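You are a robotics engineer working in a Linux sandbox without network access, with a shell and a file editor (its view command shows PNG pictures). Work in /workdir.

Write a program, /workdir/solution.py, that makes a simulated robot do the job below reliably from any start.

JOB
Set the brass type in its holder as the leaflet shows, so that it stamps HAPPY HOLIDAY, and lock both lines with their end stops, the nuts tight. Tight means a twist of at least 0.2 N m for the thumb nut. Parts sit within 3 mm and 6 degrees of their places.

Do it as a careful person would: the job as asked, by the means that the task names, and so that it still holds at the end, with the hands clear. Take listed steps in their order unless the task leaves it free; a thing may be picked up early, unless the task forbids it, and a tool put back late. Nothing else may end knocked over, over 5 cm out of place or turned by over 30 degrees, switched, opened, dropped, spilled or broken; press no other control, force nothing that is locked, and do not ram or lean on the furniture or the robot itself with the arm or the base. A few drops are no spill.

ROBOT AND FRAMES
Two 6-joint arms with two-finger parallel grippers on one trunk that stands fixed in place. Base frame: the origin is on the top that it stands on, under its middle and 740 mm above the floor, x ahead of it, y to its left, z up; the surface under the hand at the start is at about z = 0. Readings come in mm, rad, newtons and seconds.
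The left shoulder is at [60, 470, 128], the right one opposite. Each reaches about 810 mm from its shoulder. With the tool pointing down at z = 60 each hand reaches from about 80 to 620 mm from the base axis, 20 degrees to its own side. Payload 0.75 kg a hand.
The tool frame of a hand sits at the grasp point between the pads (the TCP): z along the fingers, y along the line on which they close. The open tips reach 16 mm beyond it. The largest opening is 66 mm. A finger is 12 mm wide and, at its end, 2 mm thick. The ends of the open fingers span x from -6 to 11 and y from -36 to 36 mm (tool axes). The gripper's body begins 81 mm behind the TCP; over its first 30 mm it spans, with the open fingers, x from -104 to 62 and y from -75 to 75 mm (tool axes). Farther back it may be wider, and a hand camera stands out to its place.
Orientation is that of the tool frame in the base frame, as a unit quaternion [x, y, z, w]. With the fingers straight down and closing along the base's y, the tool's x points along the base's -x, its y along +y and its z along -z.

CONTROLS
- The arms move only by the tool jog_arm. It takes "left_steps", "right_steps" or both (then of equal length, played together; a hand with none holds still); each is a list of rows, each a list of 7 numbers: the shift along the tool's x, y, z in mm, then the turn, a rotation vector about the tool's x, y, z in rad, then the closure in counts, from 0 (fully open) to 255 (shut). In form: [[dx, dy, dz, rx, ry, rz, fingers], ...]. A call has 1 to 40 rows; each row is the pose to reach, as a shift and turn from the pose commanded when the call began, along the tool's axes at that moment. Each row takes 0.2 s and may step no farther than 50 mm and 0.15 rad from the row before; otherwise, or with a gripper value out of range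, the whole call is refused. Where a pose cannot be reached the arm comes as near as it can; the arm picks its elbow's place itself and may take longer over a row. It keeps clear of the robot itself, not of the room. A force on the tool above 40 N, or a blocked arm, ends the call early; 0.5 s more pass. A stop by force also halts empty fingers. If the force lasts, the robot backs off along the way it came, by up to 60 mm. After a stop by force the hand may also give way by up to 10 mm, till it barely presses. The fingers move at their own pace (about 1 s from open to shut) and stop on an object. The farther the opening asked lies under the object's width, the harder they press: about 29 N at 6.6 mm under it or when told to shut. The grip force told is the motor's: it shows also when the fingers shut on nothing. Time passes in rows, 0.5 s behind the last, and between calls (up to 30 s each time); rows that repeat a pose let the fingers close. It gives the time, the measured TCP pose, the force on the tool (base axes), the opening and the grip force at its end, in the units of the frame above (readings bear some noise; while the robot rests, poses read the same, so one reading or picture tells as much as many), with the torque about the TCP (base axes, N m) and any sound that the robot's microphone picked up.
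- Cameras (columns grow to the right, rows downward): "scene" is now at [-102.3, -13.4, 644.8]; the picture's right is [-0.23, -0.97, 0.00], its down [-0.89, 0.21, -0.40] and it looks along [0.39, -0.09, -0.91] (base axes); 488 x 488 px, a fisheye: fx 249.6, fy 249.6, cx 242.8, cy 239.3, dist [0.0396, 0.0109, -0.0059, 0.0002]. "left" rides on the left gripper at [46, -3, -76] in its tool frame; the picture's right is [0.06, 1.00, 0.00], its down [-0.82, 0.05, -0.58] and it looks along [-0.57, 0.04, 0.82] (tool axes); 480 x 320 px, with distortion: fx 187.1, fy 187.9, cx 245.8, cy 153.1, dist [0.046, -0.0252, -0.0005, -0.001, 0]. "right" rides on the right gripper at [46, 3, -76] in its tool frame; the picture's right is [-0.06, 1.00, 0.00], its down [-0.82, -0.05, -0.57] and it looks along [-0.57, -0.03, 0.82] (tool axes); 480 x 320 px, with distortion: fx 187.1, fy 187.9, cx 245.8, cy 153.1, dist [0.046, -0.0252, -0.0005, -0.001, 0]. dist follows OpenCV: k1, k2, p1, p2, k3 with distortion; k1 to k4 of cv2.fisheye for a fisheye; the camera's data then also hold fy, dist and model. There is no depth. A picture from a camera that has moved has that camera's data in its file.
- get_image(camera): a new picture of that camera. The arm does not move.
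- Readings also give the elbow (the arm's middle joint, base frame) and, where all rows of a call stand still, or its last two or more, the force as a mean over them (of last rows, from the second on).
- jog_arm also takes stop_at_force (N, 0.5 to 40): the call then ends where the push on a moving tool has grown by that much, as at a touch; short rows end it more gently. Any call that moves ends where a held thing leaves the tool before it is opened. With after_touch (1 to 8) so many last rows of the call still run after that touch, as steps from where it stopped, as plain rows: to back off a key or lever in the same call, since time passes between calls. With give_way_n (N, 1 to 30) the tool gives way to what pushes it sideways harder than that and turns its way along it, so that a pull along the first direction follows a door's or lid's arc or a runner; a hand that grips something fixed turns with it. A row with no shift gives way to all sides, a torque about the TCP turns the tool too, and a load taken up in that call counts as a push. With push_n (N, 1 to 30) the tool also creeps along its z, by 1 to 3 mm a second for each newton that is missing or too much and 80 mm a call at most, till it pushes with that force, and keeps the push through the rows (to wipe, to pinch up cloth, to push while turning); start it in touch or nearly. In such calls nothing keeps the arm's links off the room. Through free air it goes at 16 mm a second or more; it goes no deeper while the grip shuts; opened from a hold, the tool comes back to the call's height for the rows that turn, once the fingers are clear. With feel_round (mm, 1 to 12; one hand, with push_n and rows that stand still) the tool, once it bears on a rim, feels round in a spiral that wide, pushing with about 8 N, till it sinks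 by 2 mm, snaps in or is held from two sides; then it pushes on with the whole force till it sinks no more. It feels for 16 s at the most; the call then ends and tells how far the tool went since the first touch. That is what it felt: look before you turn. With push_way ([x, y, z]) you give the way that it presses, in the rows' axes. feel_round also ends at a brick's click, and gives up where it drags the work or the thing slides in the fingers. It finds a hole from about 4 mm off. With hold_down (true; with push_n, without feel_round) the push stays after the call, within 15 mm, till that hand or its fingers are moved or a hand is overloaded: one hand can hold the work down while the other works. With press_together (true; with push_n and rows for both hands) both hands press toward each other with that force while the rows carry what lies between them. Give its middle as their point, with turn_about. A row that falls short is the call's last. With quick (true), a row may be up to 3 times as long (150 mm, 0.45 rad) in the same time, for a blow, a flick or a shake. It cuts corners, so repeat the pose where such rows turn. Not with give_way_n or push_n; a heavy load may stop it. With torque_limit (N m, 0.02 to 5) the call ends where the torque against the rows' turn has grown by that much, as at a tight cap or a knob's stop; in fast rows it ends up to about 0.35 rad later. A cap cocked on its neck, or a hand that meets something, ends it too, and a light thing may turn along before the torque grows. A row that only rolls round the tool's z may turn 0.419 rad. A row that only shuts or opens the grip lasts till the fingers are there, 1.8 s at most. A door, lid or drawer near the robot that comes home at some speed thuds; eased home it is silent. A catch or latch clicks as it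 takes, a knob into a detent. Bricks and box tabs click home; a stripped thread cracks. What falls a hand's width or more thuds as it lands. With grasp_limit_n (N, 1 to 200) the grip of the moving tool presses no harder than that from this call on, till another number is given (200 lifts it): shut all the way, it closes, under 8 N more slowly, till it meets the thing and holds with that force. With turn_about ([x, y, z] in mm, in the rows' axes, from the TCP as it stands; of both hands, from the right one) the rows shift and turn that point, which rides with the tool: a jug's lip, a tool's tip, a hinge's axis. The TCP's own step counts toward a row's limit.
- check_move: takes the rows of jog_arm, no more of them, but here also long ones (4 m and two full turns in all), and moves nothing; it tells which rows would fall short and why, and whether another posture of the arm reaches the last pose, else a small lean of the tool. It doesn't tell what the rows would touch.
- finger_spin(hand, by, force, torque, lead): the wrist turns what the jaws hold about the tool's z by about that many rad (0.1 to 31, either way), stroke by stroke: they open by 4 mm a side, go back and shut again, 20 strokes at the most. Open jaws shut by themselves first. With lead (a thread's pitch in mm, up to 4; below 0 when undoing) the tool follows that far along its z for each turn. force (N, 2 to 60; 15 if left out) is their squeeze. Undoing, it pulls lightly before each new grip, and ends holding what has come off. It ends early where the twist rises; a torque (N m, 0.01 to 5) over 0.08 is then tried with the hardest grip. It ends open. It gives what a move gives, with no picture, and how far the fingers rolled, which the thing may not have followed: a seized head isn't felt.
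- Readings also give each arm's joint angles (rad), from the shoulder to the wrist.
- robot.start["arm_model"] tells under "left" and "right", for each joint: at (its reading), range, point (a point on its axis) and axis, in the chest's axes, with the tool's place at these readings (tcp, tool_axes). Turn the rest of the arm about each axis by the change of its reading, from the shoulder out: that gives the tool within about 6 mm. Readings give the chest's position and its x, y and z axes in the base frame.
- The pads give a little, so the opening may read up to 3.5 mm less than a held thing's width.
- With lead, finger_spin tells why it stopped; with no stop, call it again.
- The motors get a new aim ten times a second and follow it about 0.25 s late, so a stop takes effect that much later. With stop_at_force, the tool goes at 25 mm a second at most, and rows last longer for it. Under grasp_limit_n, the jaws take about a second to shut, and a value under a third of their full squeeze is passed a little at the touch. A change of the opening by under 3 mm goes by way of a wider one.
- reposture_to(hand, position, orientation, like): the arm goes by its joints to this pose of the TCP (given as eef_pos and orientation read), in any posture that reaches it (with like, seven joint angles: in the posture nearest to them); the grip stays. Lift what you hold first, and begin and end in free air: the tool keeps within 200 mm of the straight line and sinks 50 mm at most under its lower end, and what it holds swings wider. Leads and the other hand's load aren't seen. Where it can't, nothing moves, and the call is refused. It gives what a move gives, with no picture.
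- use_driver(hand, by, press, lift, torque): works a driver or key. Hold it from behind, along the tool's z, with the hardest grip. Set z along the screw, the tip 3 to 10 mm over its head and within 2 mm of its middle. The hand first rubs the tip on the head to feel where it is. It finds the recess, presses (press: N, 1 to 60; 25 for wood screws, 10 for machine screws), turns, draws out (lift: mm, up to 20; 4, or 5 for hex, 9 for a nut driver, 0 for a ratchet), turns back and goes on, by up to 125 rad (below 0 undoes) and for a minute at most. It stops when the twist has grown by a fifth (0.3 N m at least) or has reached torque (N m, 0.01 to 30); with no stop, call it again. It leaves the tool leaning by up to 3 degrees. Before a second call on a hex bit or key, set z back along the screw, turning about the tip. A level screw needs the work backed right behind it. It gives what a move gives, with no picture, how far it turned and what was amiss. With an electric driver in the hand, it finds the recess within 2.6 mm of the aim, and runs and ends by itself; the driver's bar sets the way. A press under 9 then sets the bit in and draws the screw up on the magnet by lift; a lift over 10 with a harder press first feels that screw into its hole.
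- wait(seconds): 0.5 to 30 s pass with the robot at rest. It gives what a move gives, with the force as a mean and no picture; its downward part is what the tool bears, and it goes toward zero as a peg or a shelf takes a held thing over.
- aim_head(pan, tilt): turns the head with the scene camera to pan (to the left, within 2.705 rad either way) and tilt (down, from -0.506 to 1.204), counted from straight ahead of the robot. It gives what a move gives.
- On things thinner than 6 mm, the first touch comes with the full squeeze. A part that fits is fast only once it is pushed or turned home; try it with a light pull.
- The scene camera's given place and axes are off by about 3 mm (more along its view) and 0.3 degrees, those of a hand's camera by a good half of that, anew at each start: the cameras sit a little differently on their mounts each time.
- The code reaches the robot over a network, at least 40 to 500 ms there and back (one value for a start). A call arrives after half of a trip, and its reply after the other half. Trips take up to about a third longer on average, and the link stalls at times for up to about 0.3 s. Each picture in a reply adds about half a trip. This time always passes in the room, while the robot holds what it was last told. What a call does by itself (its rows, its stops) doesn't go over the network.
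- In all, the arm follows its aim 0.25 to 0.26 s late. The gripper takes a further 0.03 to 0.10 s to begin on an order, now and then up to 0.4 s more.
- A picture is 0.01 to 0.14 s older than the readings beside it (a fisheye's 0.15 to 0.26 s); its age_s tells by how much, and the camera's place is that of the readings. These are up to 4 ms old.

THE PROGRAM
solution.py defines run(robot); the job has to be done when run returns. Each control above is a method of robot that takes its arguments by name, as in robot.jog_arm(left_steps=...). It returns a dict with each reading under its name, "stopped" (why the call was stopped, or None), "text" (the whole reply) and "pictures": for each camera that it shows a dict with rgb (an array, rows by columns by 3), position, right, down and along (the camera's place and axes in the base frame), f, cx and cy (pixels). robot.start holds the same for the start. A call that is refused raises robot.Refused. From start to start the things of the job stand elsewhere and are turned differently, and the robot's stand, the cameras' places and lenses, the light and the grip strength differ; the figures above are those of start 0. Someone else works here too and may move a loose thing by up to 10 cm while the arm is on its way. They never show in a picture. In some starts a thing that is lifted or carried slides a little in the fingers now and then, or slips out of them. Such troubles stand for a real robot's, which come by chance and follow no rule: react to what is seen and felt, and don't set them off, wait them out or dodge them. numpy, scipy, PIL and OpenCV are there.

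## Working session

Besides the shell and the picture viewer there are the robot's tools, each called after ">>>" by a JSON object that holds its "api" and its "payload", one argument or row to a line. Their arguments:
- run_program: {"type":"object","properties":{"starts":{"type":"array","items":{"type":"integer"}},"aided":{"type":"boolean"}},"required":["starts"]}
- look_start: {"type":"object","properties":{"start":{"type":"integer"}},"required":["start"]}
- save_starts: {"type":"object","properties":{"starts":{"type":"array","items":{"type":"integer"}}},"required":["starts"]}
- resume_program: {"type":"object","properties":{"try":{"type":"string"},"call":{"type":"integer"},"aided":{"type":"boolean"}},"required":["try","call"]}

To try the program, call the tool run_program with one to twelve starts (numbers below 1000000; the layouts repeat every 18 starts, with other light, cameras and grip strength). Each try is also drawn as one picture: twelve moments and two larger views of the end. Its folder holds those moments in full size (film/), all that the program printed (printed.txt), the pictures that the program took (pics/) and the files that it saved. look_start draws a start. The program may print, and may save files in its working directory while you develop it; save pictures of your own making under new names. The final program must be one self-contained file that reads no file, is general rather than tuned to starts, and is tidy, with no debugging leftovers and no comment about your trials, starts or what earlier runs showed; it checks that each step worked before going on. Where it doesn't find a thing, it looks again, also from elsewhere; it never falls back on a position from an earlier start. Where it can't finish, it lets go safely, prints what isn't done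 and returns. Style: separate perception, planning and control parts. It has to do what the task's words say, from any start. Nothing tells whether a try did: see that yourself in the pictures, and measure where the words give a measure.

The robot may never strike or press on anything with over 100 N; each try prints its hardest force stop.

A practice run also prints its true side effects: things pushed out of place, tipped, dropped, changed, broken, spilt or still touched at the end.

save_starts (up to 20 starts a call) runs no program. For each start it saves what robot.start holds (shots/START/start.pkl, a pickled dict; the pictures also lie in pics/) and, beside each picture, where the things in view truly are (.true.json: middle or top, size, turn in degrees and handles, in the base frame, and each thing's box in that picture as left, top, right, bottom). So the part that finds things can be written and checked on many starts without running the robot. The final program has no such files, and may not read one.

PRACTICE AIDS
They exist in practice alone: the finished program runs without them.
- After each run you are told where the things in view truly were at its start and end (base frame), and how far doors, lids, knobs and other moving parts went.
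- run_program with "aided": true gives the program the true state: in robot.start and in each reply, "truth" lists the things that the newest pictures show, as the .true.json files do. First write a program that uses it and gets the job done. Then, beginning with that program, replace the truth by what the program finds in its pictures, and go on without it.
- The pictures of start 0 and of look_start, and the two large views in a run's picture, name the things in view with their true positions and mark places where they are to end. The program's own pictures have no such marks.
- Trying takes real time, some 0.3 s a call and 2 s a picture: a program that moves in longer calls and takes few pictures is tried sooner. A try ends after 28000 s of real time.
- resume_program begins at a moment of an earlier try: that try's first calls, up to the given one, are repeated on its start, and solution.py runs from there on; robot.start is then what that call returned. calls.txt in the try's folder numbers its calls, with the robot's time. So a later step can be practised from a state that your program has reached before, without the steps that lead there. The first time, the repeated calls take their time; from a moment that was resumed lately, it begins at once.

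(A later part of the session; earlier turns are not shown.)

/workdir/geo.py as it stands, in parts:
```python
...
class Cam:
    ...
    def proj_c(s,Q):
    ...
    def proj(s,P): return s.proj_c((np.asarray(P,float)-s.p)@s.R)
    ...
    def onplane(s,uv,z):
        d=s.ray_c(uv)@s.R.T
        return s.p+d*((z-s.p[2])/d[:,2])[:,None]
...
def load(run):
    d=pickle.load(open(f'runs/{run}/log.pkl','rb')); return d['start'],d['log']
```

View /workdir/v/a.png

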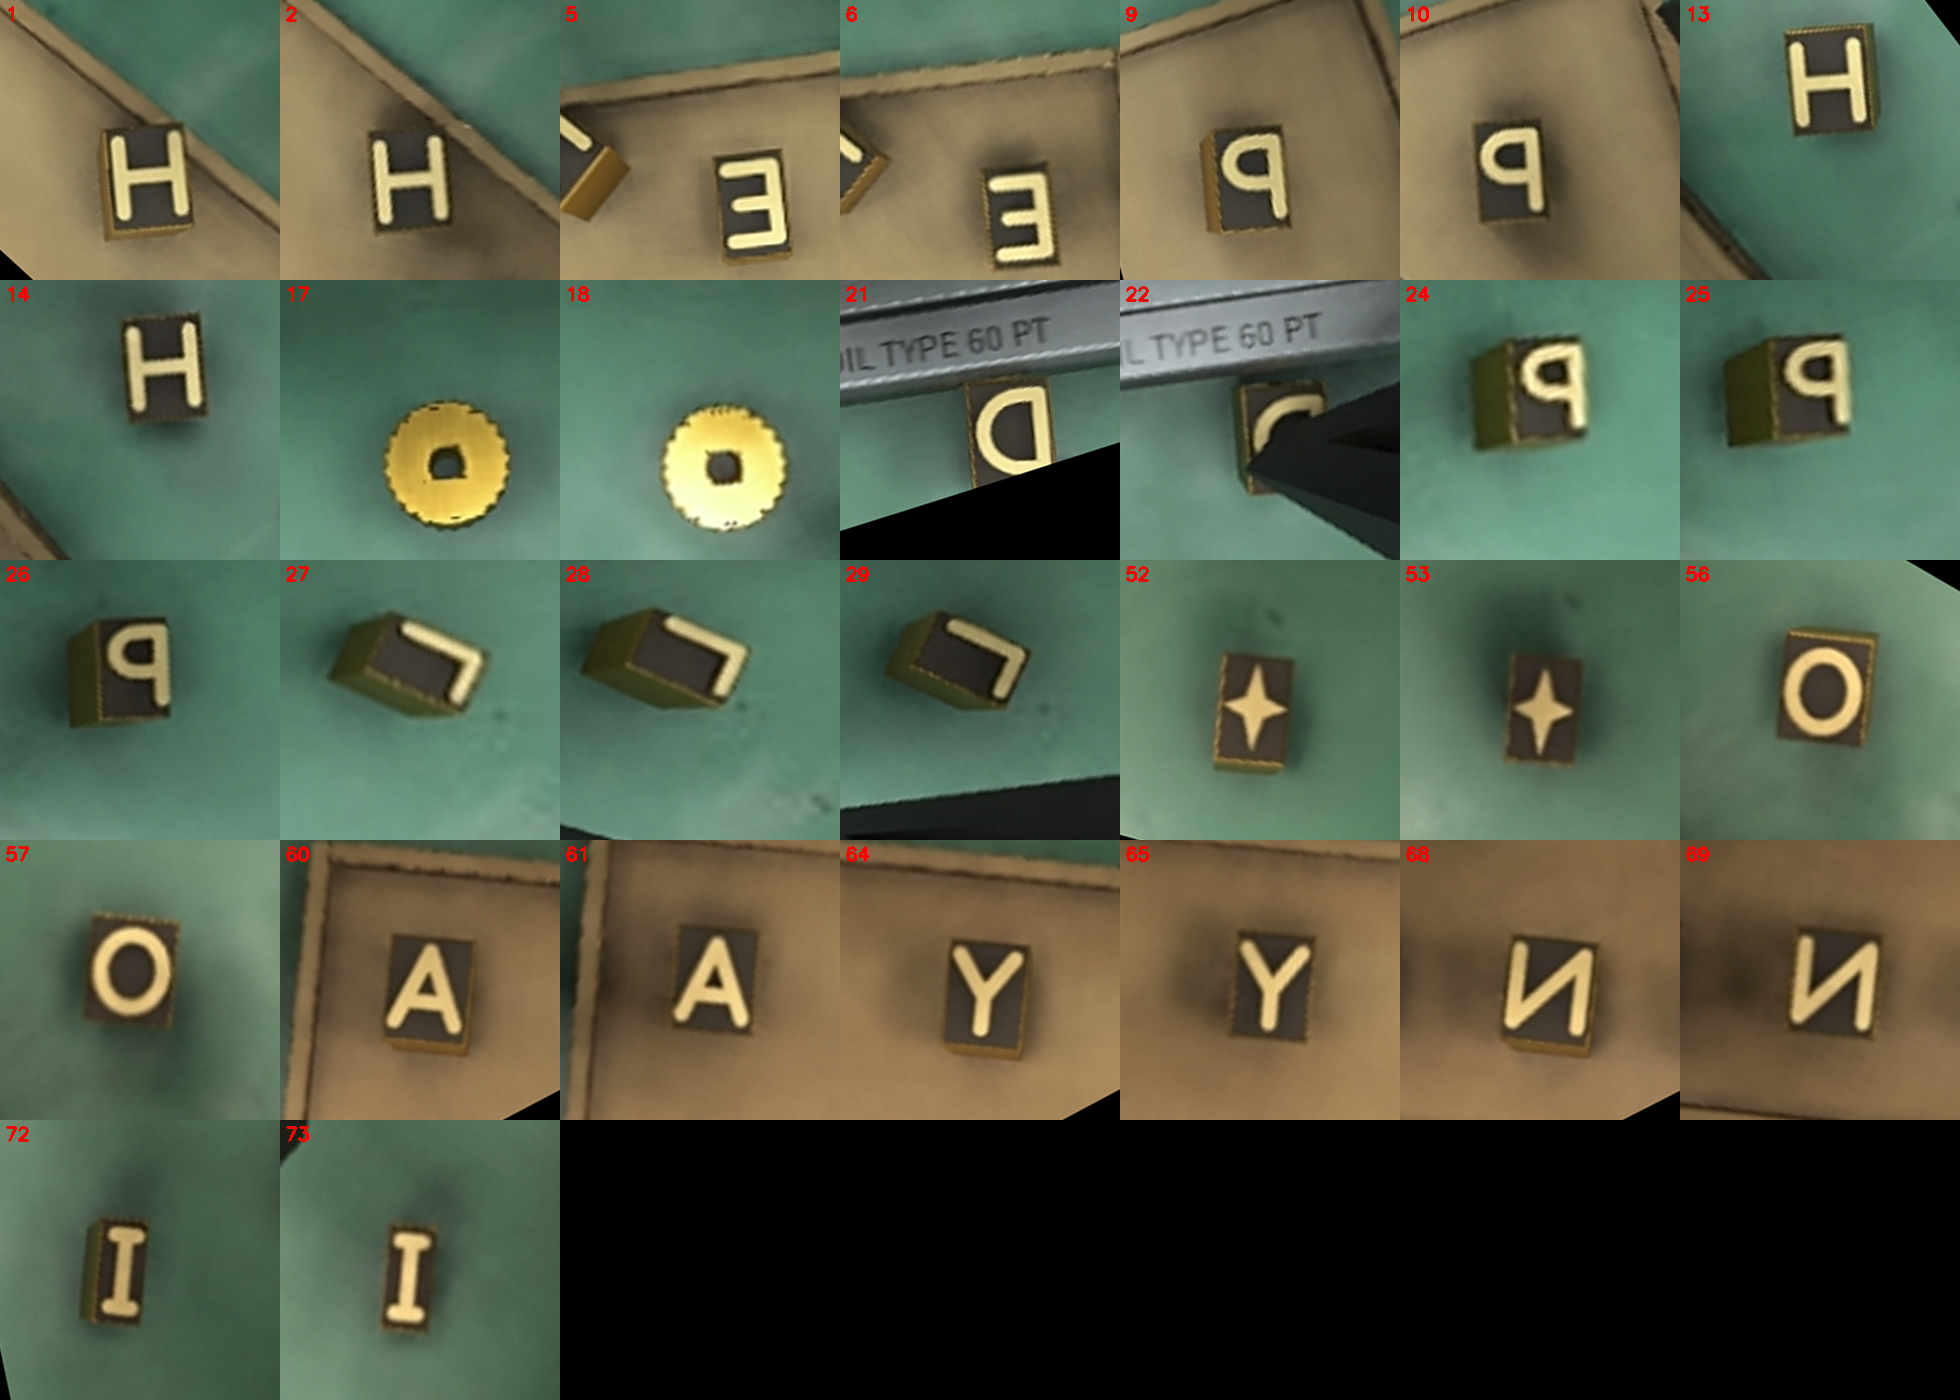

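```bash
cd /workdir; cat > gl.py <<'EOF'
from geo import *
def arc(cx,cy,rx,ry,a0,a1,n=14):
    t=np.radians(np.linspace(a0,a1,n)); return list(zip(cx+rx*np.cos(t),cy+ry*np.sin(t)))
WID=dict(H=17,A=18,P=15,Y=16,O=18,L=14,I=10,D=17,E=15,N=17,S=14)
def strokes(h=8.0,q=None):
    w={k:v/2-2.6 for k,v in WID.items()}
    if q: w.update(q)
    g={}
    a=w['H']; g['H']=[[(-a,-h),(-a,h)],[(a,-h),(a,h)],[(-a,0),(a,0)]]
    a=w['A']; g['A']=[[(-a,-h),(0,h),(a,-h)],[(-a*.68,-.36*h),(a*.68,-.36*h)]]
    a=w['P']; g['P']=[[(a,-h),(a,h)]+arc(-a+4.5,h-4.5,4.5,4.5,90,270)+[(a,h-9)]]
    a=w['Y']; g['Y']=[[(-a,h),(0,0),(a,h)],[(0,0),(0,-h)]]
    a=w['O']; g['O']=[arc(0,0,a,h,0,360,33)]
    a=w['L']; g['L']=[[(a,h),(a,-h),(-a,-h)]]
    a=w['I']; g['I']=[[(0,h),(0,-h)],[(-a,h),(a,h)],[(-a,-h),(a,-h)]]
    a=w['D']; g['D']=[[(a,-h),(a,h)]+arc(-a+7.5,0,7.5,h,90,270,19)+[(a,-h)]]
    a=w['E']; g['E']=[[(-a,h),(a,h),(a,-h),(-a,-h)],[(a,0),(-a*.6,0)]]
    a=w['N']; g['N']=[[(a,-h),(a,h),(-a,-h),(-a,h)]]
    return g
RES=0.1
def draw(k,g=None,sw=2.8):
    g=g or strokes(); im=np.zeros((321,321),np.uint8)
    f=lambda pts:np.round((np.array(pts)*[1,-1]/RES+160)*16).astype(np.int32)
    if k=='S':
        cv2.fillPoly(im,[f([(0,9),(1.7,2),(6,0),(1.7,-2),(0,-9),(-1.7,-2),(-6,0),(-1.7,2)])],255,cv2.LINE_8,4)
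    else:
        cv2.polylines(im,[f(s) for s in g[k]],False,255,int(round(sw/RES)),cv2.LINE_8,4)
    return im.astype(np.float32)/255
IM={k:draw(k) for k in WID}
_bl={}
def blurred(k,sig):
    sig=round(sig*10)/10
    if (k,sig) not in _bl: _bl[k,sig]=cv2.GaussianBlur(IM[k],(0,0),sig/RES)
    return _bl[k,sig]
def samp(im,uv):
    uv=uv.astype(np.float32); sh=uv.shape[:-1]; n=uv[...,0].size; m=-(-n//512)*512
    b=np.zeros((m,2),np.float32); b[:n]=uv.reshape(-1,2)
    o=cv2.remap(im,b.reshape(-1,512,2),None,cv2.INTER_LINEAR,borderMode=cv2.BORDER_REPLICATE)
    return o.reshape((m,)+im.shape[2:])[:n].reshape(sh+im.shape[2:])
def tval(k,xy,sig): return samp(blurred(k,sig),xy*[1,-1]/RES+160)
STEP=0.9; HALF=15
_g=np.arange(-HALF,HALF+1)*STEP; GX,GY=np.meshgrid(_g,_g); DISC=GX**2+GY**2<13.6**2
def bank():
    T,M,lab=[],[],[]
    for k in WID:
        for a in range(0,180 if k in 'HOISN' else 360,10):
            c,s=np.cos(np.radians(a)),np.sin(np.radians(a))
            xy=np.stack([c*GX[DISC]+s*GY[DISC],-s*GX[DISC]+c*GY[DISC]],-1)
            m=((abs(xy[:,0])<WID[k]/2+0.2)&(abs(xy[:,1])<11)).astype(np.float32)
            t=tval(k,xy,0.8); t=(t-(t*m).sum()/m.sum())*m; T.append(t/np.linalg.norm(t)); M.append(m); lab.append((k,np.radians(a)))
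    return np.array(T,np.float32),np.array(M),lab
BT,BM,BL=bank()
def gray(rgb): return (rgb[...,0].astype(np.float32)+rgb[...,1])/2
def candidates(cam,z=25,rng=260):
    g=gray(cam.rgb); f=cam.rgb.astype(np.float32)
    yel=(g-f[...,2])/(g+20)
    op=cv2.morphologyEx(g,cv2.MORPH_OPEN,cv2.getStructuringElement(cv2.MORPH_ELLIPSE,(11,11)))
    m=((g-op>45)&(g>1.7*op)&(yel>0.08)&(f[...,0]>0.85*f[...,1])).astype(np.uint8)
    n,lab,st,ce=cv2.connectedComponentsWithStats(cv2.dilate(m,np.ones((3,3),np.uint8)))
    out=[]
    for i in range(1,n):
        ys,xs=np.nonzero((lab==i)&(m>0))
        if len(xs)<10: continue
        P=cam.onplane(np.c_[xs,ys],z)
        if np.any((P-cam.p)@cam.R[:,2]<=0): continue
        c=cv2.minAreaRect(P[:,:2].astype(np.float32))
        if not 10<max(c[1])<34: continue
        p=np.array([*c[0],z])
        if np.linalg.norm(p-cam.p)<rng and (cam.p[2]-z)/np.linalg.norm(p-cam.p)>0.45: out.append(p)
    return out
def classify(cam,g,p,n=4):
    a=np.arange(-HALF-n,HALF+n+1)*STEP; X,Y=np.meshgrid(a,a)
    patch=samp(g,cam.proj(np.stack([p[0]+X,p[1]+Y,np.full_like(X,p[2])],-1)))
    W=np.lib.stride_tricks.sliding_window_view(patch-patch.mean(),DISC.shape)[:,:,DISC].reshape(-1,DISC.sum())
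    s1=W@BM.T; s2=(W*W)@BM.T; sc=(W@BT.T)/np.sqrt(np.maximum(s2-s1*s1/BM.sum(1),1))
    best=sc.max(0); res=[]; seen=set()
    for j in np.argsort(-best):
        if BL[j][0] in seen: continue
        seen.add(BL[j][0]); i=sc[:,j].argmax()
        res.append((best[j],BL[j][0],p+np.array([i%(2*n+1)-n,i//(2*n+1)-n,0])*STEP,BL[j][1]))
        if len(res)==3: break
    return res
def rz(a): return np.array([[np.cos(a),-np.sin(a),0],[np.sin(a),np.cos(a),0],[0,0,1]])
def refine(cam,g,k,p,R,tilt=False,iters=12):
    """glyph pose; free: position (3), yaw, optionally tilt"""
    X,Y=np.meshgrid(np.linspace(-WID[k]/2+.6,WID[k]/2-.6,2*WID[k]),np.linspace(-10.3,10.3,42)); xy=np.stack([X.ravel(),Y.ravel()],-1)
    d=np.linalg.norm(p-cam.p); t=tval(k,xy,max(.3,0.65*d/cam.f[0]))
    B=np.c_[t,np.ones_like(t),t*xy[:,0],t*xy[:,1]]; Q=np.linalg.qr(B)[0]
    gx=cv2.Sobel(g,cv2.CV_32F,1,0,ksize=1)/2; gy=cv2.Sobel(g,cv2.CV_32F,0,1,ksize=1)/2; G=np.dstack([g,gx,gy])
    p=p.copy(); L=np.c_[xy,np.zeros(len(xy))]
    for it in range(iters):
        r=L@R.T; P=p+r; uv=cam.proj(P); v=samp(G,uv)
        J3=np.stack([((cam.proj(P+e*.05)-uv)*v[:,1:]).sum(1)/.05 for e in np.eye(3)],1)
        Jr=np.cross(r,J3)
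        J=np.c_[J3,Jr if tilt else Jr@R[:,2]]
        I=v[:,0].astype(float); J=J-Q@(Q.T@J); I0=I-I.mean(); Ip=Q@(Q.T@I0); e=I0-Ip
        lam=(e@e)/(Ip@Ip); 
        J0=np.c_[J3,Jr if tilt else Jr@R[:,2]]
        H=J.T@J; dx=-np.linalg.solve(H+1e-4*np.diag(np.diag(H))+1e-6*np.eye(len(H)),J.T@e-lam*(J0.T@Ip))
        dx*=min(1,6/np.linalg.norm(dx[:3]))
        p+=dx[:3]; R=Rot.from_rotvec(dx[3:] if tilt else R[:,2]*dx[3]).as_matrix()@R
        if np.abs(dx[:3]).max()<.02: break
    sc=np.corrcoef(I,t)[0,1]
    inside=uv.min()>1 and uv[:,0].max()<g.shape[1]-2 and uv[:,1].max()<g.shape[0]-2
    return dict(k=k,p=p,R=R,score=sc if inside else 0,yaw=np.arctan2(R[1,0],R[0,0]))
def detect(cam,rng=260):
    g=gray(cam.rgb); out=[]
    for p in candidates(cam,rng=rng):
        cl=classify(cam,g,p)
        fits=[refine(cam,g,k,q,rz(a)) for s,k,q,a in cl if s>0.4 and s>cl[0][0]-0.15]
        if fits:
            f=max(fits,key=lambda f:f['score'])
            if f['score']>0.6: out.append(f)
    return out
EOF
cat > t1.py <<'EOF'
from gl import *
import time
st,L=load('004_start0')
P=[e for e in L if e['kind']=='pic']
t0=time.time(); D=[]
for i,e in enumerate(P):
    cam=Cam(e['pic']); d=detect(cam); D.append(d)
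    if i%3==0: print(i,e['side'][0],' | '.join(f"{f['k']} {f['score']:.2f} {f['p'].round(0)} {np.degrees(f['yaw']):.0f}" for f in d))
print(time.time()-t0)
pickle.dump(D,open('det4.pkl','wb'))
EOF
python3 t1.py
```

```text
0 l P 0.97 [248. 361.   9.] -7 | E 0.97 [276. 219.  15.] -83 | H 0.98 [289. 268.  22.] 141 | I 0.73 [311. 311. -36.] 7
3 l I 0.69 [303. 277.  18.] 4 | H 0.98 [286. 272.  22.] 141 | E 0.97 [271. 223.  19.] -84 | Y 0.66 [402. 111. -17.] -169
6 l H 0.98 [282. 274.  18.] 141 | E 0.99 [268. 228.  14.] -84 | L 0.70 [297. 201.  19.] 98 | P 0.66 [444. 245.  33.] 123 | P 0.62 [499. 235.  -3.] 117 | L 0.63 [400. 227.  57.] 90 | P 0.96 [373. 153.  18.] -85
9 l P 0.98 [258. 359.  19.] -6
12 l H 0.98 [123. 314.  15.] 150 | L 0.75 [147. 370.  66.] -88 | L 0.66 [233. 420. -30.] -62 | P 0.91 [254. 367.  11.] -5 | E 0.90 [288. 226.  12.] -81 | H 0.93 [287. 277.  22.] 142
15 l H 0.99 [120. 318.  16.] 150 | E 0.95 [287. 228.  10.] -81 | S 0.72 [217. 199.  -8.] 30
18 l D 0.92 [150.  16.  13.] -88
21 l L 0.68 [231. 165.  38.] 148
24 l E 0.97 [262. 222.  13.] -85 | P 0.97 [368. 145.  16.] -86 | L 0.97 [374.  70.  28.] -23
27 l P 0.98 [362. 148.  10.] -87 | L 0.99 [370.  64.  15.] -25 | S 0.69 [515.  60.  22.] 20 | L 0.77 [501.  10.  -2.] -123
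30 l P 0.96 [369. 155.   7.] -86
33 l L 0.96 [375.  76.   7.] -23
36 l E 0.94 [272. 239.   9.] -83 | I 0.61 [212. 198.  -3.] 98 | L 0.69 [276. 202.   5.] 99 | D 0.89 [147.   6.  27.] -93
39 l L 0.64 [281. -75.  42.] -153 | P 0.92 [369. 165.  -1.] -86 | L 0.94 [386.  80.  -6.] -25
42 l L 0.76 [266. 203.  11.] -83 | I 0.62 [268. 245.  47.] 150 | L 0.86 [370. 157.   2.] 7 | P 0.97 [377. 159.  11.] -87
45 l P 0.96 [368. 161.   4.] -87 | E 0.92 [261. 247.   2.] -86 | H 0.89 [276. 281.  11.] 138
48 l L 0.69 [300. 257.  -6.] 177
51 r S 0.99 [ 406. -263.   22.] 127 | L 0.69 [ 382. -122.   35.] -111
54 r S 0.98 [ 407. -265.   21.] 127 | P 0.72 [ 242. -232.   40.] 53 | L 0.68 [446. -76. -18.] 168 | O 0.87 [ 382. -112.   25.] 155 | L 0.71 [482. -17.  -8.] -171
57 r A 0.95 [ 255. -115.   19.] -96 | O 0.97 [ 369. -118.   16.] 141 | L 0.69 [ 570. -104.  -22.] 95 | S 0.70 [504.  11.  -3.] 97 | Y 0.84 [575.  25. -12.] -48
60 r A 0.99 [ 263. -123.   22.] -97 | O 0.94 [ 374. -127.   15.] 140
63 r N 0.89 [ 210. -169.   40.] 82 | Y 0.98 [ 260. -218.   20.] -96 | O 0.92 [ 383. -120.   13.] 140
66 r Y 0.96 [ 260. -218.   21.] -97 | N 0.89 [ 216. -173.   39.] 81
69 r L 0.69 [ 201. -228.  -11.] -64 | Y 0.96 [ 258. -229.   22.] -97 | N 0.90 [ 205. -172.   35.] 82 | L 0.68 [ 172. -146.   26.] 4 | A 0.96 [ 211. -120.   19.] -97 | A 0.93 [ 271. -127.   19.] -97 | L 0.78 [ 423. -121.  -10.] 16 | I 0.71 [ 338. -145.   62.] 8
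72 r I 0.99 [  19. -239.   13.] 10 | L 0.70 [ 186. -318.   13.] 73 | L 0.70 [ 261. -260.   -9.] 112 | Y 0.92 [ 219. -238.   17.] -97
15.188143968582153
```

```bash
cd /workdir; cat > t2.py <<'EOF'
from gl import *
st,L=load('004_start0')
P=[e for e in L if e['kind']=='pic']; D=pickle.load(open('det4.pkl','rb'))
a=np.arange(-130,131)*.1; X,Y=np.meshgrid(a,-a); LL=np.stack([X,Y,0*X],-1)
acc={k:[] for k in WID}
for e,d in zip(P,D):
    cam=Cam(e['pic'])
    for f in d:
        v=cam.p-f['p']; n=np.linalg.norm(v)
        if f['score']>0.88 and n<175 and v[2]/n>0.85:
            f=refine(cam,gray(cam.rgb),f['k'],f['p'],f['R'])
            uv=cam.proj(LL@f['R'].T+f['p']).astype(np.float32)
            acc[f['k']].append(cv2.remap(cam.rgb,uv[...,0],uv[...,1],cv2.INTER_CUBIC).astype(float))
ims=[]
for k,v in acc.items():
    print(k,len(v),end='; ')
    im=np.mean(v,0).astype(np.uint8) if v else np.zeros((261,261,3),np.uint8)
    im=cv2.resize(im,None,fx=1.5,fy=1.5)
    m=cv2.resize((IM[k][30:-30,30:-30]*255).astype(np.uint8),None,fx=1.5,fy=1.5)
    cs,_=cv2.findContours((m>128).astype(np.uint8),cv2.RETR_LIST,cv2.CHAIN_APPROX_NONE); cv2.drawContours(im,cs,-1,(255,0,0),1)
    cv2.rectangle(im,(int(195.5-WID[k]*7.5),int(195.5-165)),(int(195.5+WID[k]*7.5),int(195.5+165)),(0,0,255),1)
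    ims.append(im)
ims.append(ims[0]*0)
cv2.imwrite('v/a.png',np.vstack([np.hstack(ims[i:i+4]) for i in range(0,12,4)])[...,::-1])
EOF
python3 t2.py
```

```text
H 9; A 6; P 8; Y 6; O 3; L 1; I 3; D 2; E 5; N 4; S 4; 
```

View /workdir/v/a.png

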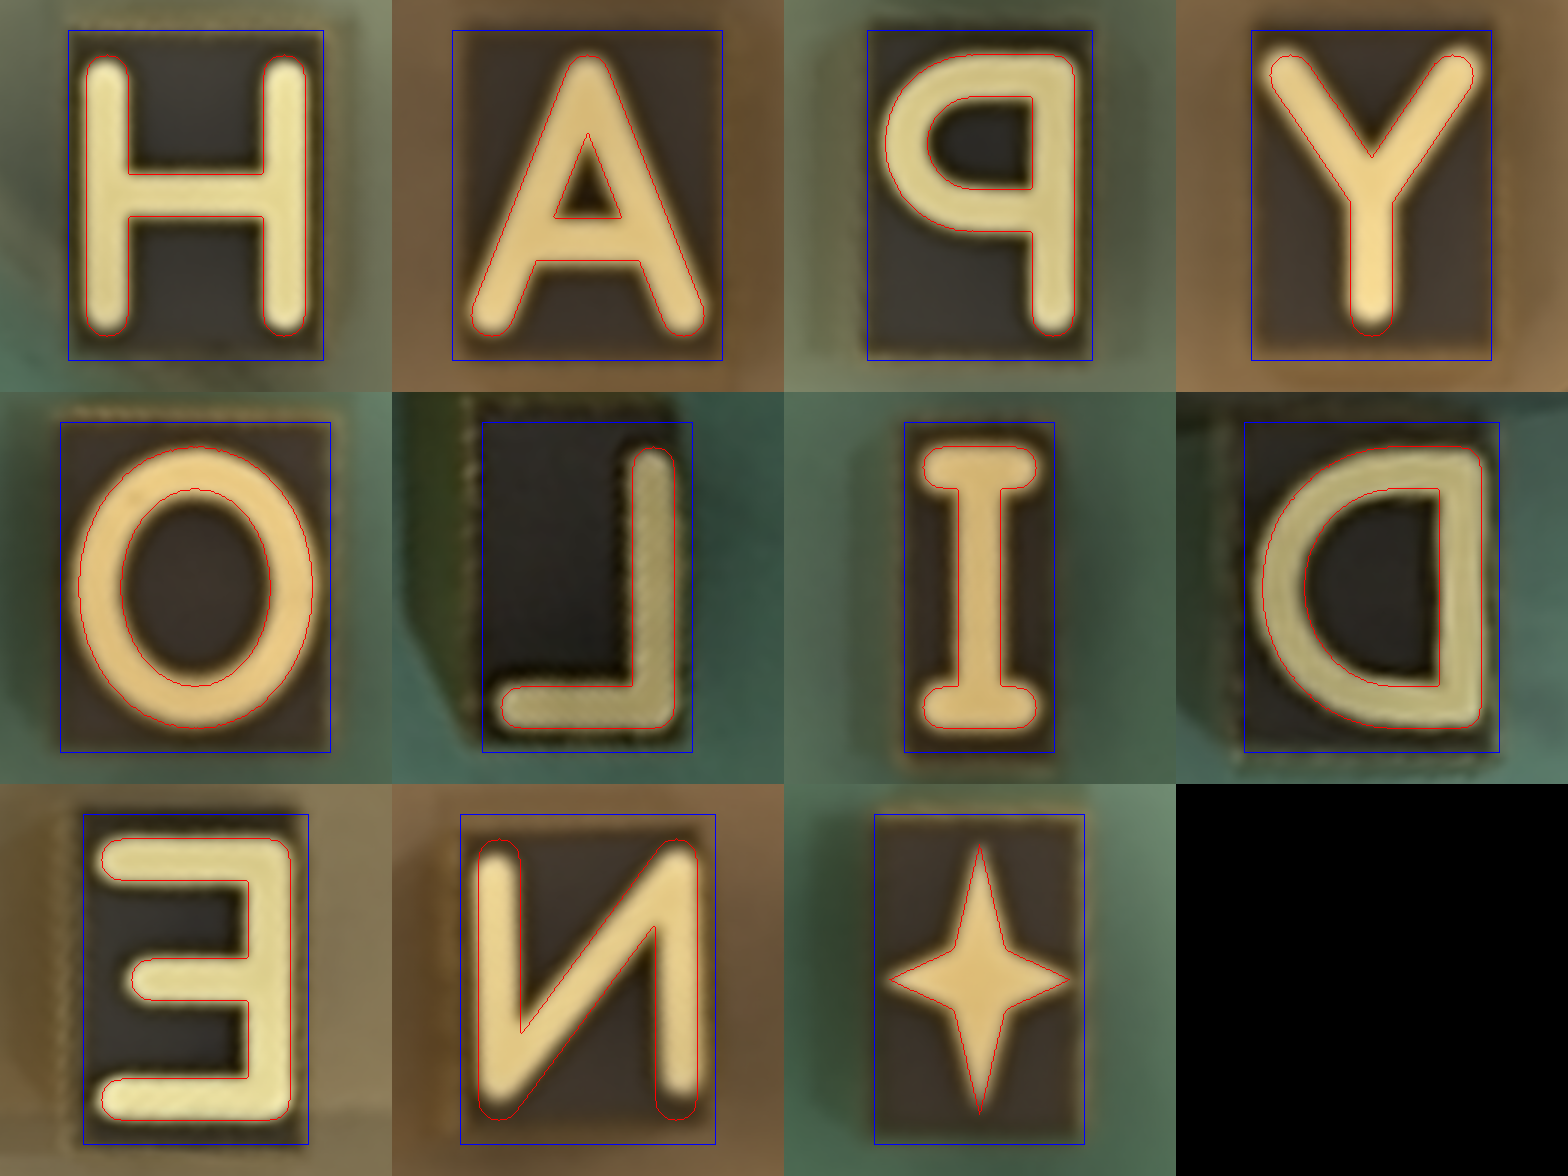

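```bash
cd /workdir; cat > kin.py <<'EOF'
from geo import *
IDX=[0,1,3,4,5,6]
def rotm(ax,a):
    K=np.array([[0,-ax[2],ax[1]],[ax[2],0,-ax[0]],[-ax[1],ax[0],0]]); return np.eye(3)+np.sin(a)*K+(1-np.cos(a))*K@K
class Kin:
    def __init__(s,start,side):
        m=start['arm_model'][side]; ch=np.array(start['chest position'])
        s.at=np.array(m['at'])[IDX]; s.pt=np.array(m['point'])[IDX]+[0,0,128.]; s.ax=np.array(m['axis'])[IDX]; s.ax/=np.linalg.norm(s.ax,axis=1)[:,None]
        s.tcp=np.array(m['tcp'])+[0,0,128.]; U,_,V=np.linalg.svd(np.array(m['tool_axes']).T); s.R0=U@V
    def fk(s,q,full=False):
        R=np.eye(3); t=np.zeros(3); pts=[]; axs=[]
        for i in range(6):
            pts.append(R@s.pt[i]+t); axs.append(R@s.ax[i])
            Ri=rotm(s.ax[i],q[i]-s.at[i]); t=t+R@(s.pt[i]-Ri@s.pt[i]); R=R@Ri
        out=(R@s.tcp+t,R@s.R0)
        return out+(np.array(pts),np.array(axs)) if full else out
    def jac(s,q):
        p,R,pts,axs=s.fk(q,True); return np.vstack([np.cross(axs,p-pts).T,axs.T])
    def ik(s,p,R,q):
        q=np.array(q,float)
        for _ in range(30):
            p0,R0=s.fk(q); e=np.r_[p-p0,Rot.from_matrix(R@R0.T).as_rotvec()]
            dq=np.linalg.solve(s.jac(q),e); q+=dq*min(1,.5/np.abs(dq).max())
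            if np.abs(dq).max()<1e-6: break
        return q
def Q(rep,side): return np.array(rep[side+'_joint angles'])[IDX]
def pose(rep,side): return np.array(rep[side+'_eef_pos']),Rot.from_quat(rep[side+'_orientation']).as_matrix()
EOF
cat > t3.py <<'EOF'
from kin import *
from gl import *
from scipy.optimize import least_squares
np.set_printoptions(suppress=True,linewidth=170,precision=2)
st,L=load('004_start0')
P=[e for e in L if e['kind']=='pic']; D=pickle.load(open('det4.pkl','rb'))
K={s:Kin(st,s) for s in('left','right')}
err=[]; mnt={'left':[],'right':[]}
for e in P:
    s=e['side']; p,R=K[s].fk(Q(e['rep'],s)); pm,Rm=pose(e['rep'],s); err.append(np.r_[p-pm,np.degrees(Rot.from_matrix(R@Rm.T).as_rotvec())])
    c=Cam(e['pic']); mnt[s].append(np.r_[Rm.T@(c.p-pm),np.degrees(Rot.from_matrix(Rm.T@c.R).as_rotvec())])
print('fk err',np.mean(err,0),np.std(err,0))
for s in mnt: print(s,np.mean(mnt[s],0),np.std(mnt[s],0))
T=[(t['name'].split()[-1].upper().replace('TYPE','S'),np.array(t['centre'][:2]+[t['foot_top_z'][1]]),t['yaw']) for t in st['truth'] if 'brass' in t['name']]
T+=[('E',np.array([284,232,28.]),-90),('N',np.array([206.5,-169,28.]),-91)]
for side in('left','right'):
    obs=[]
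    for i,(e,d) in enumerate(zip(P,D)):
        if e['side']!=side: continue
        c=Cam(e['pic'])
        for f in d:
            if f['score']<.88 or (f['k']=='D' and i>20): continue
            js=[j for j,t in enumerate(T) if t[0]==f['k'] and np.linalg.norm(t[1][:2]-f['p'][:2])<30]
            if js: obs.append((i,js[0],c.proj(f['p']),c.R.T@f['R'][:,0],np.linalg.norm(f['p']-c.p)))
    Rm=Rot.from_rotvec(np.radians(np.mean(mnt[side],0)[3:])).as_matrix(); pm=np.mean(mnt[side],0)[:3]
    k=K[side]; cam0=Cam([e for e in P if e['side']==side][0]['pic'])
    def res(x,show=False):
        out=[]; lm=x[18:].reshape(-1,3); cache={}
        for i,j,uv,ax,d in obs:
            if i not in cache:
                q=Q(P[i]['rep'],side); p,R,pts,axs=k.fk(q,True)
                # gravity moment proxy
                ms=[(0.8,(pts[1]+pts[2])/2,1),(0.9,(pts[2]+pts[4])/2,2),(1.0,pts[4]*.6+p*.4,5)]
                tau=np.array([sum(m*9.81*np.cross(c-pts[a],[0,0,-1])@axs[a]/1000 for m,c,l in ms if l>=a) for a in range(6)])
                p1,R1=k.fk(q+np.radians(x[:6]+x[12:18]*tau)); c=Cam(P[i]['pic'])
                Rr=R1@R.T; cp=p1+Rr@(c.p-p)+R1@x[6:9]; cR=Rr@c.R@Rot.from_rotvec(np.radians(x[9:12])).as_matrix(); cache[i]=cp,cR
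            cp,cR=cache[i]; X=T[j][1]+[lm[j,0],lm[j,1],0]
            r=cam0.proj_c((X-cp)@cR)-uv; a=cR@ax; dy=(np.degrees(np.arctan2(a[1],a[0]))-T[j][2]-lm[j,2]+90)%180-90
            out+=[r[0]/.3,r[1]/.3,dy/1.]
            if show: print(i,T[j][0],r.round(1),round(dy,1),round(d-np.linalg.norm(X-cp),1),round(d),end=' | ' if len(out)%9 else '\n')
        w=np.array([[.3,.3,.3] if t[0] not in 'EN' else [20,20,10] for t in T])
        return np.r_[out,x[:6]/5,x[6:9]/1.5,x[9:12]/.2,x[12:18]/SG,(lm/w).ravel()]
    for SG in(1e-4,1):
        r=least_squares(res,np.zeros(18+3*len(T)),loss='soft_l1')
        print(side,len(obs),'rms px',np.sqrt(np.mean(res(r.x)[:3*len(obs)].reshape(-1,3)**2,0))*[.3,.3,1],'off',r.x[:6],'mount',r.x[6:12],'flex',r.x[12:18])
    if side=='left': res(r.x,True); print()
EOF
python3 t3.py
```

```text
fk err [-0.   -0.   -0.09 -0.01 -0.01 -0.  ] [0.26 0.27 0.24 0.07 0.05 0.07]
left [ 46.32  -2.93 -75.2  -28.09 -26.47  83.6 ] [0.31 0.23 0.17 0.08 0.06 0.04]
right [ 46.16   2.01 -76.35 -26.8  -28.53  90.15] [0.61 0.25 0.15 0.06 0.07 0.05]
left 76 rms px [0.26 0.25 1.3 ] off [ 0.72  0.39 -0.54 -2.94  1.48 -1.99] mount [-0.13  0.47 -0.95 -0.08  0.18  0.13] flex [-0. -0. -0.  0.  0. -0.]
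left 76 rms px [0.26 0.23 1.3 ] off [ 0.74  1.14 -0.79 -2.97  1.41 -1.95] mount [ 0.14  0.55 -2.69 -0.14  0.14  0.12] flex [ 0.   -0.06  0.02 -0.2  -0.51 -0.  ]
0 P [0.1 0.4] 0.3 14.6 195 | 0 E [0. 0.] 0.1 14.9 179 | 0 H [0.  0.1] 0.8 5.0 166
1 E [-0.3 -0.3] 0.0 10.6 127 | 1 H [-0.2 -0.1] 0.6 3.7 115 | 2 E [-0.1 -0.2] -0.0 16.8 146
2 P [-0.1  0.2] 1.5 5.2 200 | 3 H [-0.   0.3] 0.2 4.7 130 | 3 E [0.1 0.2] -0.5 11.3 156
4 P [0.1 0.4] 0.5 16.5 221 | 4 E [0.  0.2] 0.0 16.2 177 | 4 H [0.1 0.3] 0.4 6.6 175
5 E [-0.1 -0. ] -0.1 10.3 120 | 5 H [0.  0.1] 0.1 5.4 126 | 6 H [0.1 0. ] -0.0 5.4 129
6 E [-0.   0.1] -0.3 11.0 130 | 6 P [-0.2 -0.1] 1.9 7.0 181 | 7 E [ 0.  -0.1] -0.4 11.0 138
8 P [ 0.  -0.1] 0.6 9.7 173 | 8 E [-0.4 -0.3] 0.1 16.8 232 | 9 P [-0.5 -0.1] 0.9 7.1 117
10 P [ 0.1 -0.1] -0.4 6.9 125 | 10 H [-0.3  0.3] 1.2 1.9 158 | 10 E [-0.3  0.3] -0.2 14.5 197
11 P [0.3 0.3] -0.3 7.5 134 | 12 H [-0.3 -0.2] 0.6 5.1 172 | 12 P [ 0.  -0.4] 2.4 11.2 240
12 E [ 0.2 -0.2] 2.4 22.6 278 | 12 H [ 0.2 -0.2] 1.6 2.4 257 | 13 H [-0.3 -0.1] 0.7 3.6 117
13 P [ 0.1 -0.4] 4.9 13.1 202 | 13 E [ 0.2 -0. ] 1.1 19.7 237 | 13 H [ 0.2 -0.1] 2.9 0.7 218
14 H [ 0.1 -0.2] 0.3 4.4 127 | 14 E [ 0.3 -0.1] 1.1 19.9 228 | 15 H [ 0.6 -0.3] 0.1 4.0 138
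15 E [-0.3 -0.3] 2.2 23.7 237 | 18 D [ 0.1 -0.3] 1.5 13.2 216 | 20 D [-0.3  0.1] 0.9 10.2 163
23 A [-0.1 -0.4] 4.2 19.0 239 | 24 E [0.4 0.3] -0.8 14.5 184 | 24 P [0.  0.2] 1.4 8.3 189
24 L [0.1 0.1] 0.9 -0.5 229 | 25 P [ 0.2 -0.1] 1.3 6.0 144 | 25 L [ 0.2 -0.1] 1.0 2.4 197
26 P [-0.2 -0.2] 0.3 5.8 138 | 27 P [-0.  -0.1] -0.0 9.5 163 | 27 L [ 0.  -0.1] -0.1 9.6 184
28 P [-0.3  0.3] -0.0 6.8 114 | 28 L [-0.  0.] 0.2 4.7 137 | 29 P [0.1 0.5] -0.5 7.3 123
29 L [0.4 0. ] -0.5 6.5 132 | 30 P [0. 0.] 0.9 13.2 243 | 31 P [ 0.1 -0. ] 0.6 14.5 224
32 L [-0.   0.1] 1.0 21.6 254 | 33 L [-0.6  0.1] 1.1 14.7 169 | 36 E [ 1.  -0.5] 0.1 14.9 151
37 P [0.5 0.2] -0.2 17.9 267 | 38 L [ 0.1 -0. ] 0.7 16.0 245 | 38 P [0.2 0.1] -0.0 14.7 247
39 P [0.2 0.2] 0.8 19.6 295 | 39 L [0.4 0.1] -0.6 31.8 287 | 40 L [-0.1 -0.2] 1.5 24.7 206
40 P [-0.2 -0. ] -4.1 22.5 234 | 42 P [0.5 0.3] -0.2 14.0 206 | 43 E [0.4 0.5] 0.0 20.0 191
44 P [-0.2  0.2] -0.1 16.4 232 | 44 H [-0.2  0.2] -0.8 6.3 245 | 45 P [0.2 0.3] -0.3 16.4 229
45 E [-0.1  0. ] -1.6 26.2 260 | 45 H [-0.1  0. ] -1.6 10.6 278 | 46 L [0.2 0.1] -0.1 28.2 253
47 L [-0.2 -0.3] -0.1 13.2 167 | 49 P [-0.2 -0.2] 0.1 11.9 165 | 49 E [-0.1 -0.2] -1.2 16.5 171
50 H [-0.2 -0.3] -1.6 10.1 249 | 
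right 45 rms px [0.29 0.26 1.55] off [ 0.87  0.3  -0.44 -1.48  0.14 -4.39] mount [-1.5   0.67  0.42  0.07  0.02 -0.03] flex [-0. -0.  0. -0.  0. -0.]
right 45 rms px [0.27 0.25 1.55] off [ 0.87  0.5  -0.56 -1.5   0.1  -4.36] mount [-1.37  0.71  0.22 -0.    0.02 -0.03] flex [ 0.   -0.02  0.03 -0.41 -0.12 -0.  ]
```

```bash
cd /workdir
cat > t4.py <<'EOF'
from kin import *
np.set_printoptions(suppress=True,linewidth=190,precision=2,sign=' ',floatmode='fixed')
st,L=load('004_start0')
K={s:Kin(st,s) for s in('left','right')}
prev={s:Q(st,s) for s in K}
for i,e in enumerate(L):
    if e['kind']!='move': continue
    s=e['side']
    if s=='left' and i>46: continue
    q=Q(e['rep'],s); qc=K[s].ik(e['p'],e['R'],q)
    F=np.r_[e['rep'].get(s+'_mean force',e['rep'][s+'_contact_force']),np.array(e['rep'][s+'_ft_torque'])*1000]
    tau=K[s].jac(q).T@F/1000
    print(s[0],'dq',np.degrees(qc-prev[s]).round(0).astype(int),'\terr',np.degrees(q-qc),'tau',tau); prev[s]=qc
EOF
python3 t4.py
```

```text
r dq [-19 -37  44   0  -8 -19] 	err [ 0.11  0.16 -0.12  0.15 -0.35  0.11] tau [-0.01 -0.26 -2.02 -0.01 -1.26 -0.00]
l dq [-12 -23  61   0 -37 -12] 	err [ 0.26  0.46 -0.20  0.03 -0.02  0.36] tau [ 0.10 -0.03 -2.40  0.14 -1.34  0.04]
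l dq [-1  1 -1  0 -1 -1] 	err [-0.05 -0.38  0.75  0.25 -0.16  0.12] tau [ 0.10  0.72  0.91 -0.00  0.40  0.00]
l dq [ -1   6   4   0 -11  -1] 	err [ 0.05 -0.93 -0.07  0.36  0.01 -0.00] tau [ 0.16 -0.98 -1.12 -0.02 -0.03 -0.07]
l dq [  6  11 -13  -6  21 -51] 	err [-0.18 -0.59  0.34  0.29 -0.10  0.07] tau [-0.21  0.58  2.56  0.14  1.16  0.03]
l dq [ -2 -15  13   6 -18 -55] 	err [ 0.16  0.47 -0.25  0.16 -0.05  0.29] tau [ 0.12 -0.05 -2.54 -0.01 -1.37 -0.04]
l dq [-2 -4 -4  0  8 68] 	err [-0.05  0.33  0.69  0.28 -0.41 -0.63] tau [ 0.11  1.40  1.06 -0.04 -0.35 -0.04]
l dq [ 6  4 -4  0  1  6] 	err [-0.27 -0.69  0.75  0.28 -0.31 -0.50] tau [ 0.05  0.53  2.47  0.05  1.14 -0.00]
l dq [-1  1 -1  0  0 39] 	err [ 0.19 -0.50  0.56  0.08 -0.13 -0.27] tau [ 0.07  0.54  2.53 -0.06  1.14 -0.08]
l dq [ -1   6   4   0 -10  -1] 	err [ 0.12 -0.68 -0.43  0.13  0.40  0.13] tau [ 0.16 -0.93 -1.00  0.10 -0.02  0.03]
l dq [  5  11 -14  -4  22 -54] 	err [-0.15 -0.48  0.37  0.17 -0.16  0.16] tau [-0.21  0.53  2.55  0.09  1.20  0.02]
l dq [ -1 -14  14   4 -20 -53] 	err [ 0.25  0.68 -0.41 -0.24  0.12  0.44] tau [ 0.19  0.06 -2.41  0.06 -1.41 -0.00]
l dq [-2 -4 -3  0  8 68] 	err [ 0.25  0.34  0.46 -0.01 -0.26 -0.16] tau [ 0.02  1.14  0.61  0.06 -0.46  0.02]
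l dq [-19 -19  19   0   0 -18] 	err [ 0.13  0.17 -0.25  0.29 -0.35 -0.05] tau [-0.02 -0.22 -2.15 -0.06 -1.57 -0.00]
l dq [-1  2 -2  0  0 39] 	err [-0.03 -0.61  0.68  0.66 -0.10 -0.67] tau [ 0.13  0.53  2.35  0.03  1.29 -0.02]
l dq [ -1   8   5   0 -13  -1] 	err [ 0.01 -0.50 -0.31  0.77 -0.01 -0.40] tau [ 0.15 -0.76 -1.23 -0.02 -0.09 -0.06]
l dq [ 10  11  -9  -9  17 -45] 	err [-0.08 -0.54  0.48  0.43 -0.35 -0.08] tau [-0.21  0.46  2.32  0.04  1.00  0.02]
l dq [ -6 -16  10   9 -13 -60] 	err [ 0.16  0.36 -0.34  0.22  0.05  0.17] tau [-0.00 -0.25 -2.33 -0.01 -1.14  0.00]
l dq [-3 -5 -5  0  9 67] 	err [ 0.13  0.11  0.78  0.41 -0.35 -0.23] tau [ 0.12  0.94  0.97 -0.01 -0.40 -0.04]
l dq [ 36 -14  10   0   4  36] 	err [ 0.26 -0.04 -0.13 -0.14 -0.71  0.37] tau [-0.05 -0.43 -2.17  0.06 -1.44  0.03]
l dq [-3  1 -1  0  0 37] 	err [ 0.55 -0.45  0.51 -0.22 -0.12  0.10] tau [-0.02  0.51  1.89  0.06  1.05  0.04]
l dq [ -2   8   7   0 -15  -2] 	err [ 0.26 -0.37 -0.30 -0.22 -0.14  0.44] tau [ 0.05 -0.44 -0.96  0.11  0.05  0.03]
l dq [  4  16 -11   1  15 -56] 	err [-0.02 -0.53  0.48 -0.08 -0.60  0.36] tau [-0.05  0.33  2.05 -0.02  0.77 -0.01]
l dq [  4 -19   9  -1 -11 -46] 	err [ 0.44  0.16 -0.29 -0.66 -0.16  0.97] tau [ 0.04 -0.29 -2.12 -0.01 -0.93 -0.01]
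l dq [-3 -6 -5  0 11 67] 	err [ 0.43 -0.04  0.55 -0.31 -0.37  0.48] tau [ 0.01  0.59  1.04 -0.02 -0.36  0.01]
l dq [ 31  35 -32   0  -4  31] 	err [-0.17 -0.15  0.55 -0.62 -0.41  0.13] tau [-0.16  0.55  2.45 -0.04  1.13 -0.02]
l dq [-2  0  0  0  0 38] 	err [ 0.32 -0.01  0.32 -0.86 -0.35  0.21] tau [ 0.15  0.14  0.99 -0.03  0.58 -0.04]
l dq [ -1   5   6   0 -11  -1] 	err [ 0.18 -0.23 -0.53 -0.86  0.20  0.37] tau [ 0.22 -1.04 -1.17  0.07 -0.08 -0.02]
l dq [ -3  12 -15  10  21 -67] 	err [-0.12 -0.29  0.47 -0.61 -0.38  0.37] tau [ 0.14  0.45  2.60 -0.27  1.34 -0.03]
r dq [ -1  36 -21   0 -15  -1] 	err [ 0.27 -0.42  0.69  0.26  0.18  0.11] tau [ 0.20  0.48  2.18  0.10  1.46 -0.01]
r dq [ -1   3  -5   0   1 -31] 	err [-0.01 -0.34  0.43  0.40  0.07  0.02] tau [ 0.10  0.64  2.65 -0.04  1.38 -0.01]
r dq [ 0  5  3  0 -9  0] 	err [-0.00 -0.30 -0.50  0.51  0.55  0.03] tau [ 0.01 -0.99 -0.85 -0.07  0.04 -0.03]
r dq [  6   9 -12 -11  20 -31] 	err [-0.12 -0.38  0.15  0.49  0.01 -0.06] tau [-0.43  0.58  2.63  0.13  1.48  0.01]
r dq [ -5 -13  15  11 -19 -48] 	err [ 0.06  1.02 -0.49  0.22  0.34  0.02] tau [ 0.00  0.24 -2.60 -0.07 -1.68 -0.03]
r dq [-1 -5 -1  0  6 49] 	err [ 0.03  1.06  0.13  0.42  0.17 -0.32] tau [-0.07  1.74  0.85 -0.09 -0.48 -0.04]
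r dq [ 19  12 -18   0   6  19] 	err [-0.12 -0.19 -0.02  0.18  0.24 -0.17] tau [ 0.05  0.70  2.76  0.01  1.63 -0.00]
r dq [-1  3 -5  0  2 29] 	err [ 0.12 -0.42  0.37  0.10 -0.19 -0.31] tau [ 0.13  0.90  2.97  0.04  1.75 -0.02]
r dq [ 0  5  3  0 -8  0] 	err [ 0.13 -0.17 -0.74  0.10  0.49 -0.00] tau [ 0.00 -1.23 -0.93 -0.04  0.02 -0.01]
r dq [  4  13 -21  -6  27 -36] 	err [-0.03 -0.16  0.03 -0.04 -0.15  0.14] tau [-0.22  0.83  3.02  0.13  2.14  0.01]
r dq [ -2 -16  23   6 -26 -42] 	err [ 0.15  1.40 -0.89  0.16  0.63  0.12] tau [-0.05  0.20 -2.91 -0.09 -2.12  0.01]
r dq [ 0 -4 -1  0  5 50] 	err [-0.01  1.25  0.15  0.18  0.13 -0.29] tau [ 0.13  1.67  0.21  0.05 -0.82 -0.01]
r dq [ 11 -12  18   0  -6  11] 	err [-0.20  0.97 -0.67  0.11  0.53 -0.25] tau [-0.04 -0.03 -2.61  0.05 -1.63  0.02]
r dq [-2  2 -3  0  1 28] 	err [ 0.14 -0.53  0.49 -0.14 -0.33  0.01] tau [ 0.15  0.65  2.66  0.16  1.45  0.02]
r dq [-1  5  3  0 -9 -1] 	err [ 0.10 -0.69 -0.19 -0.14  0.06  0.25] tau [ 0.15 -1.03 -1.00  0.13 -0.06  0.01]
r dq [  3  12 -17  -3  25 -36] 	err [-0.22 -0.12 -0.20  0.13  0.15  0.09] tau [-0.26  0.63  2.58  0.01  1.41  0.03]
r dq [ -1 -14  18   3 -23 -41] 	err [ 0.24  0.91 -0.52 -0.65  0.28  0.61] tau [ 0.22  0.18 -2.66  0.01 -1.71 -0.00]
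r dq [ 0 -5 -1  0  6 50] 	err [-0.08  0.92  0.42 -0.12 -0.21 -0.25] tau [ 0.09  1.65  0.89  0.00 -0.39 -0.02]
r dq [ -8 -14  18   0  -4  -8] 	err [ 0.01  0.32 -0.07  0.00  0.18  0.07] tau [ 0.20  0.06 -2.21  0.03 -1.25 -0.04]
r dq [-2  3 -3  0  0 28] 	err [ 0.17 -0.59  0.48 -0.13 -0.14 -0.08] tau [ 0.04  0.38  2.20  0.07  1.03  0.01]
r dq [  0   6   4   0 -10   0] 	err [ 0.01 -0.35 -0.39 -0.02  0.26 -0.23] tau [ 0.20 -0.91 -0.89  0.02  0.04 -0.03]
r dq [  5  11 -13  -5  22 -33] 	err [-0.13 -0.44  0.23  0.13 -0.25 -0.11] tau [-0.13  0.30  2.18  0.02  1.06 -0.02]
r dq [ -2 -14  14   5 -19 -44] 	err [ 0.03  0.56 -0.28  0.05  0.00  0.05] tau [-0.08  0.13 -2.26 -0.12 -1.33 -0.01]
r dq [ 0 -6 -2  0  7 50] 	err [-0.10  0.66  0.33 -0.11 -0.10  0.07] tau [-0.04  1.38  0.83  0.03 -0.46 -0.00]
r dq [13  2 -3  0  0 13] 	err [-0.08 -0.47  0.45 -0.18 -0.12 -0.02] tau [ 0.03  0.51  2.12 -0.10  1.11 -0.05]
r dq [-3  2 -3  0  0 27] 	err [ 0.02 -0.55  0.57 -0.03 -0.03 -0.40] tau [ 0.13  0.41  2.19 -0.02  1.25 -0.05]
r dq [ -1   6   4   0 -10  -1] 	err [ 0.05 -0.62 -0.27 -0.03  0.19 -0.19] tau [ 0.07 -0.97 -0.90 -0.05  0.06 -0.03]
r dq [  3  11 -14  -2  23 -37] 	err [-0.15 -0.38  0.25 -0.12 -0.01  0.23] tau [-0.05  0.47  2.36  0.12  1.12  0.02]
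r dq [  0 -14  15   2 -20 -40] 	err [ 0.15  0.79 -0.47 -0.54  0.24  0.57] tau [ 0.18  0.16 -2.29  0.03 -1.37 -0.01]
r dq [ 0 -5 -2  0  7 50] 	err [-0.19  0.74  0.22 -0.12 -0.07 -0.13] tau [-0.06  1.48  0.81  0.06 -0.30  0.03]
r dq [ 36 -17  18   0  -1  36] 	err [ 0.18  0.45 -0.21 -0.72 -0.25  0.60] tau [ 0.03 -0.14 -2.13  0.02 -1.59 -0.01]
r dq [-5  0  0  0  0 25] 	err [ 0.32 -0.12  0.37 -0.85 -0.19  0.31] tau [ 0.05  0.12 -0.43  0.06 -0.22  0.02]
r dq [ -2   7   6   0 -13  -2] 	err [-0.06 -0.67 -0.01 -0.86 -0.12  0.46] tau [ 0.10 -0.60 -0.81  0.07  0.10  0.03]
r dq [ -3  13 -12   8  18 -47] 	err [-0.16 -0.52  0.53 -0.68 -0.28  0.43] tau [ 0.19  0.34  2.02 -0.14  0.84 -0.01]
r dq [  8 -14  10  -8 -14 -28] 	err [-0.35  0.54 -0.29 -0.57  0.30  0.20] tau [-0.13  0.02 -1.86  0.07 -0.98  0.09]
r dq [ 2 -6 -3  0  9 52] 	err [ 0.18  0.45  0.77 -1.01 -0.42  0.48] tau [-0.19  0.92  0.83 -0.02 -0.43  0.05]
```

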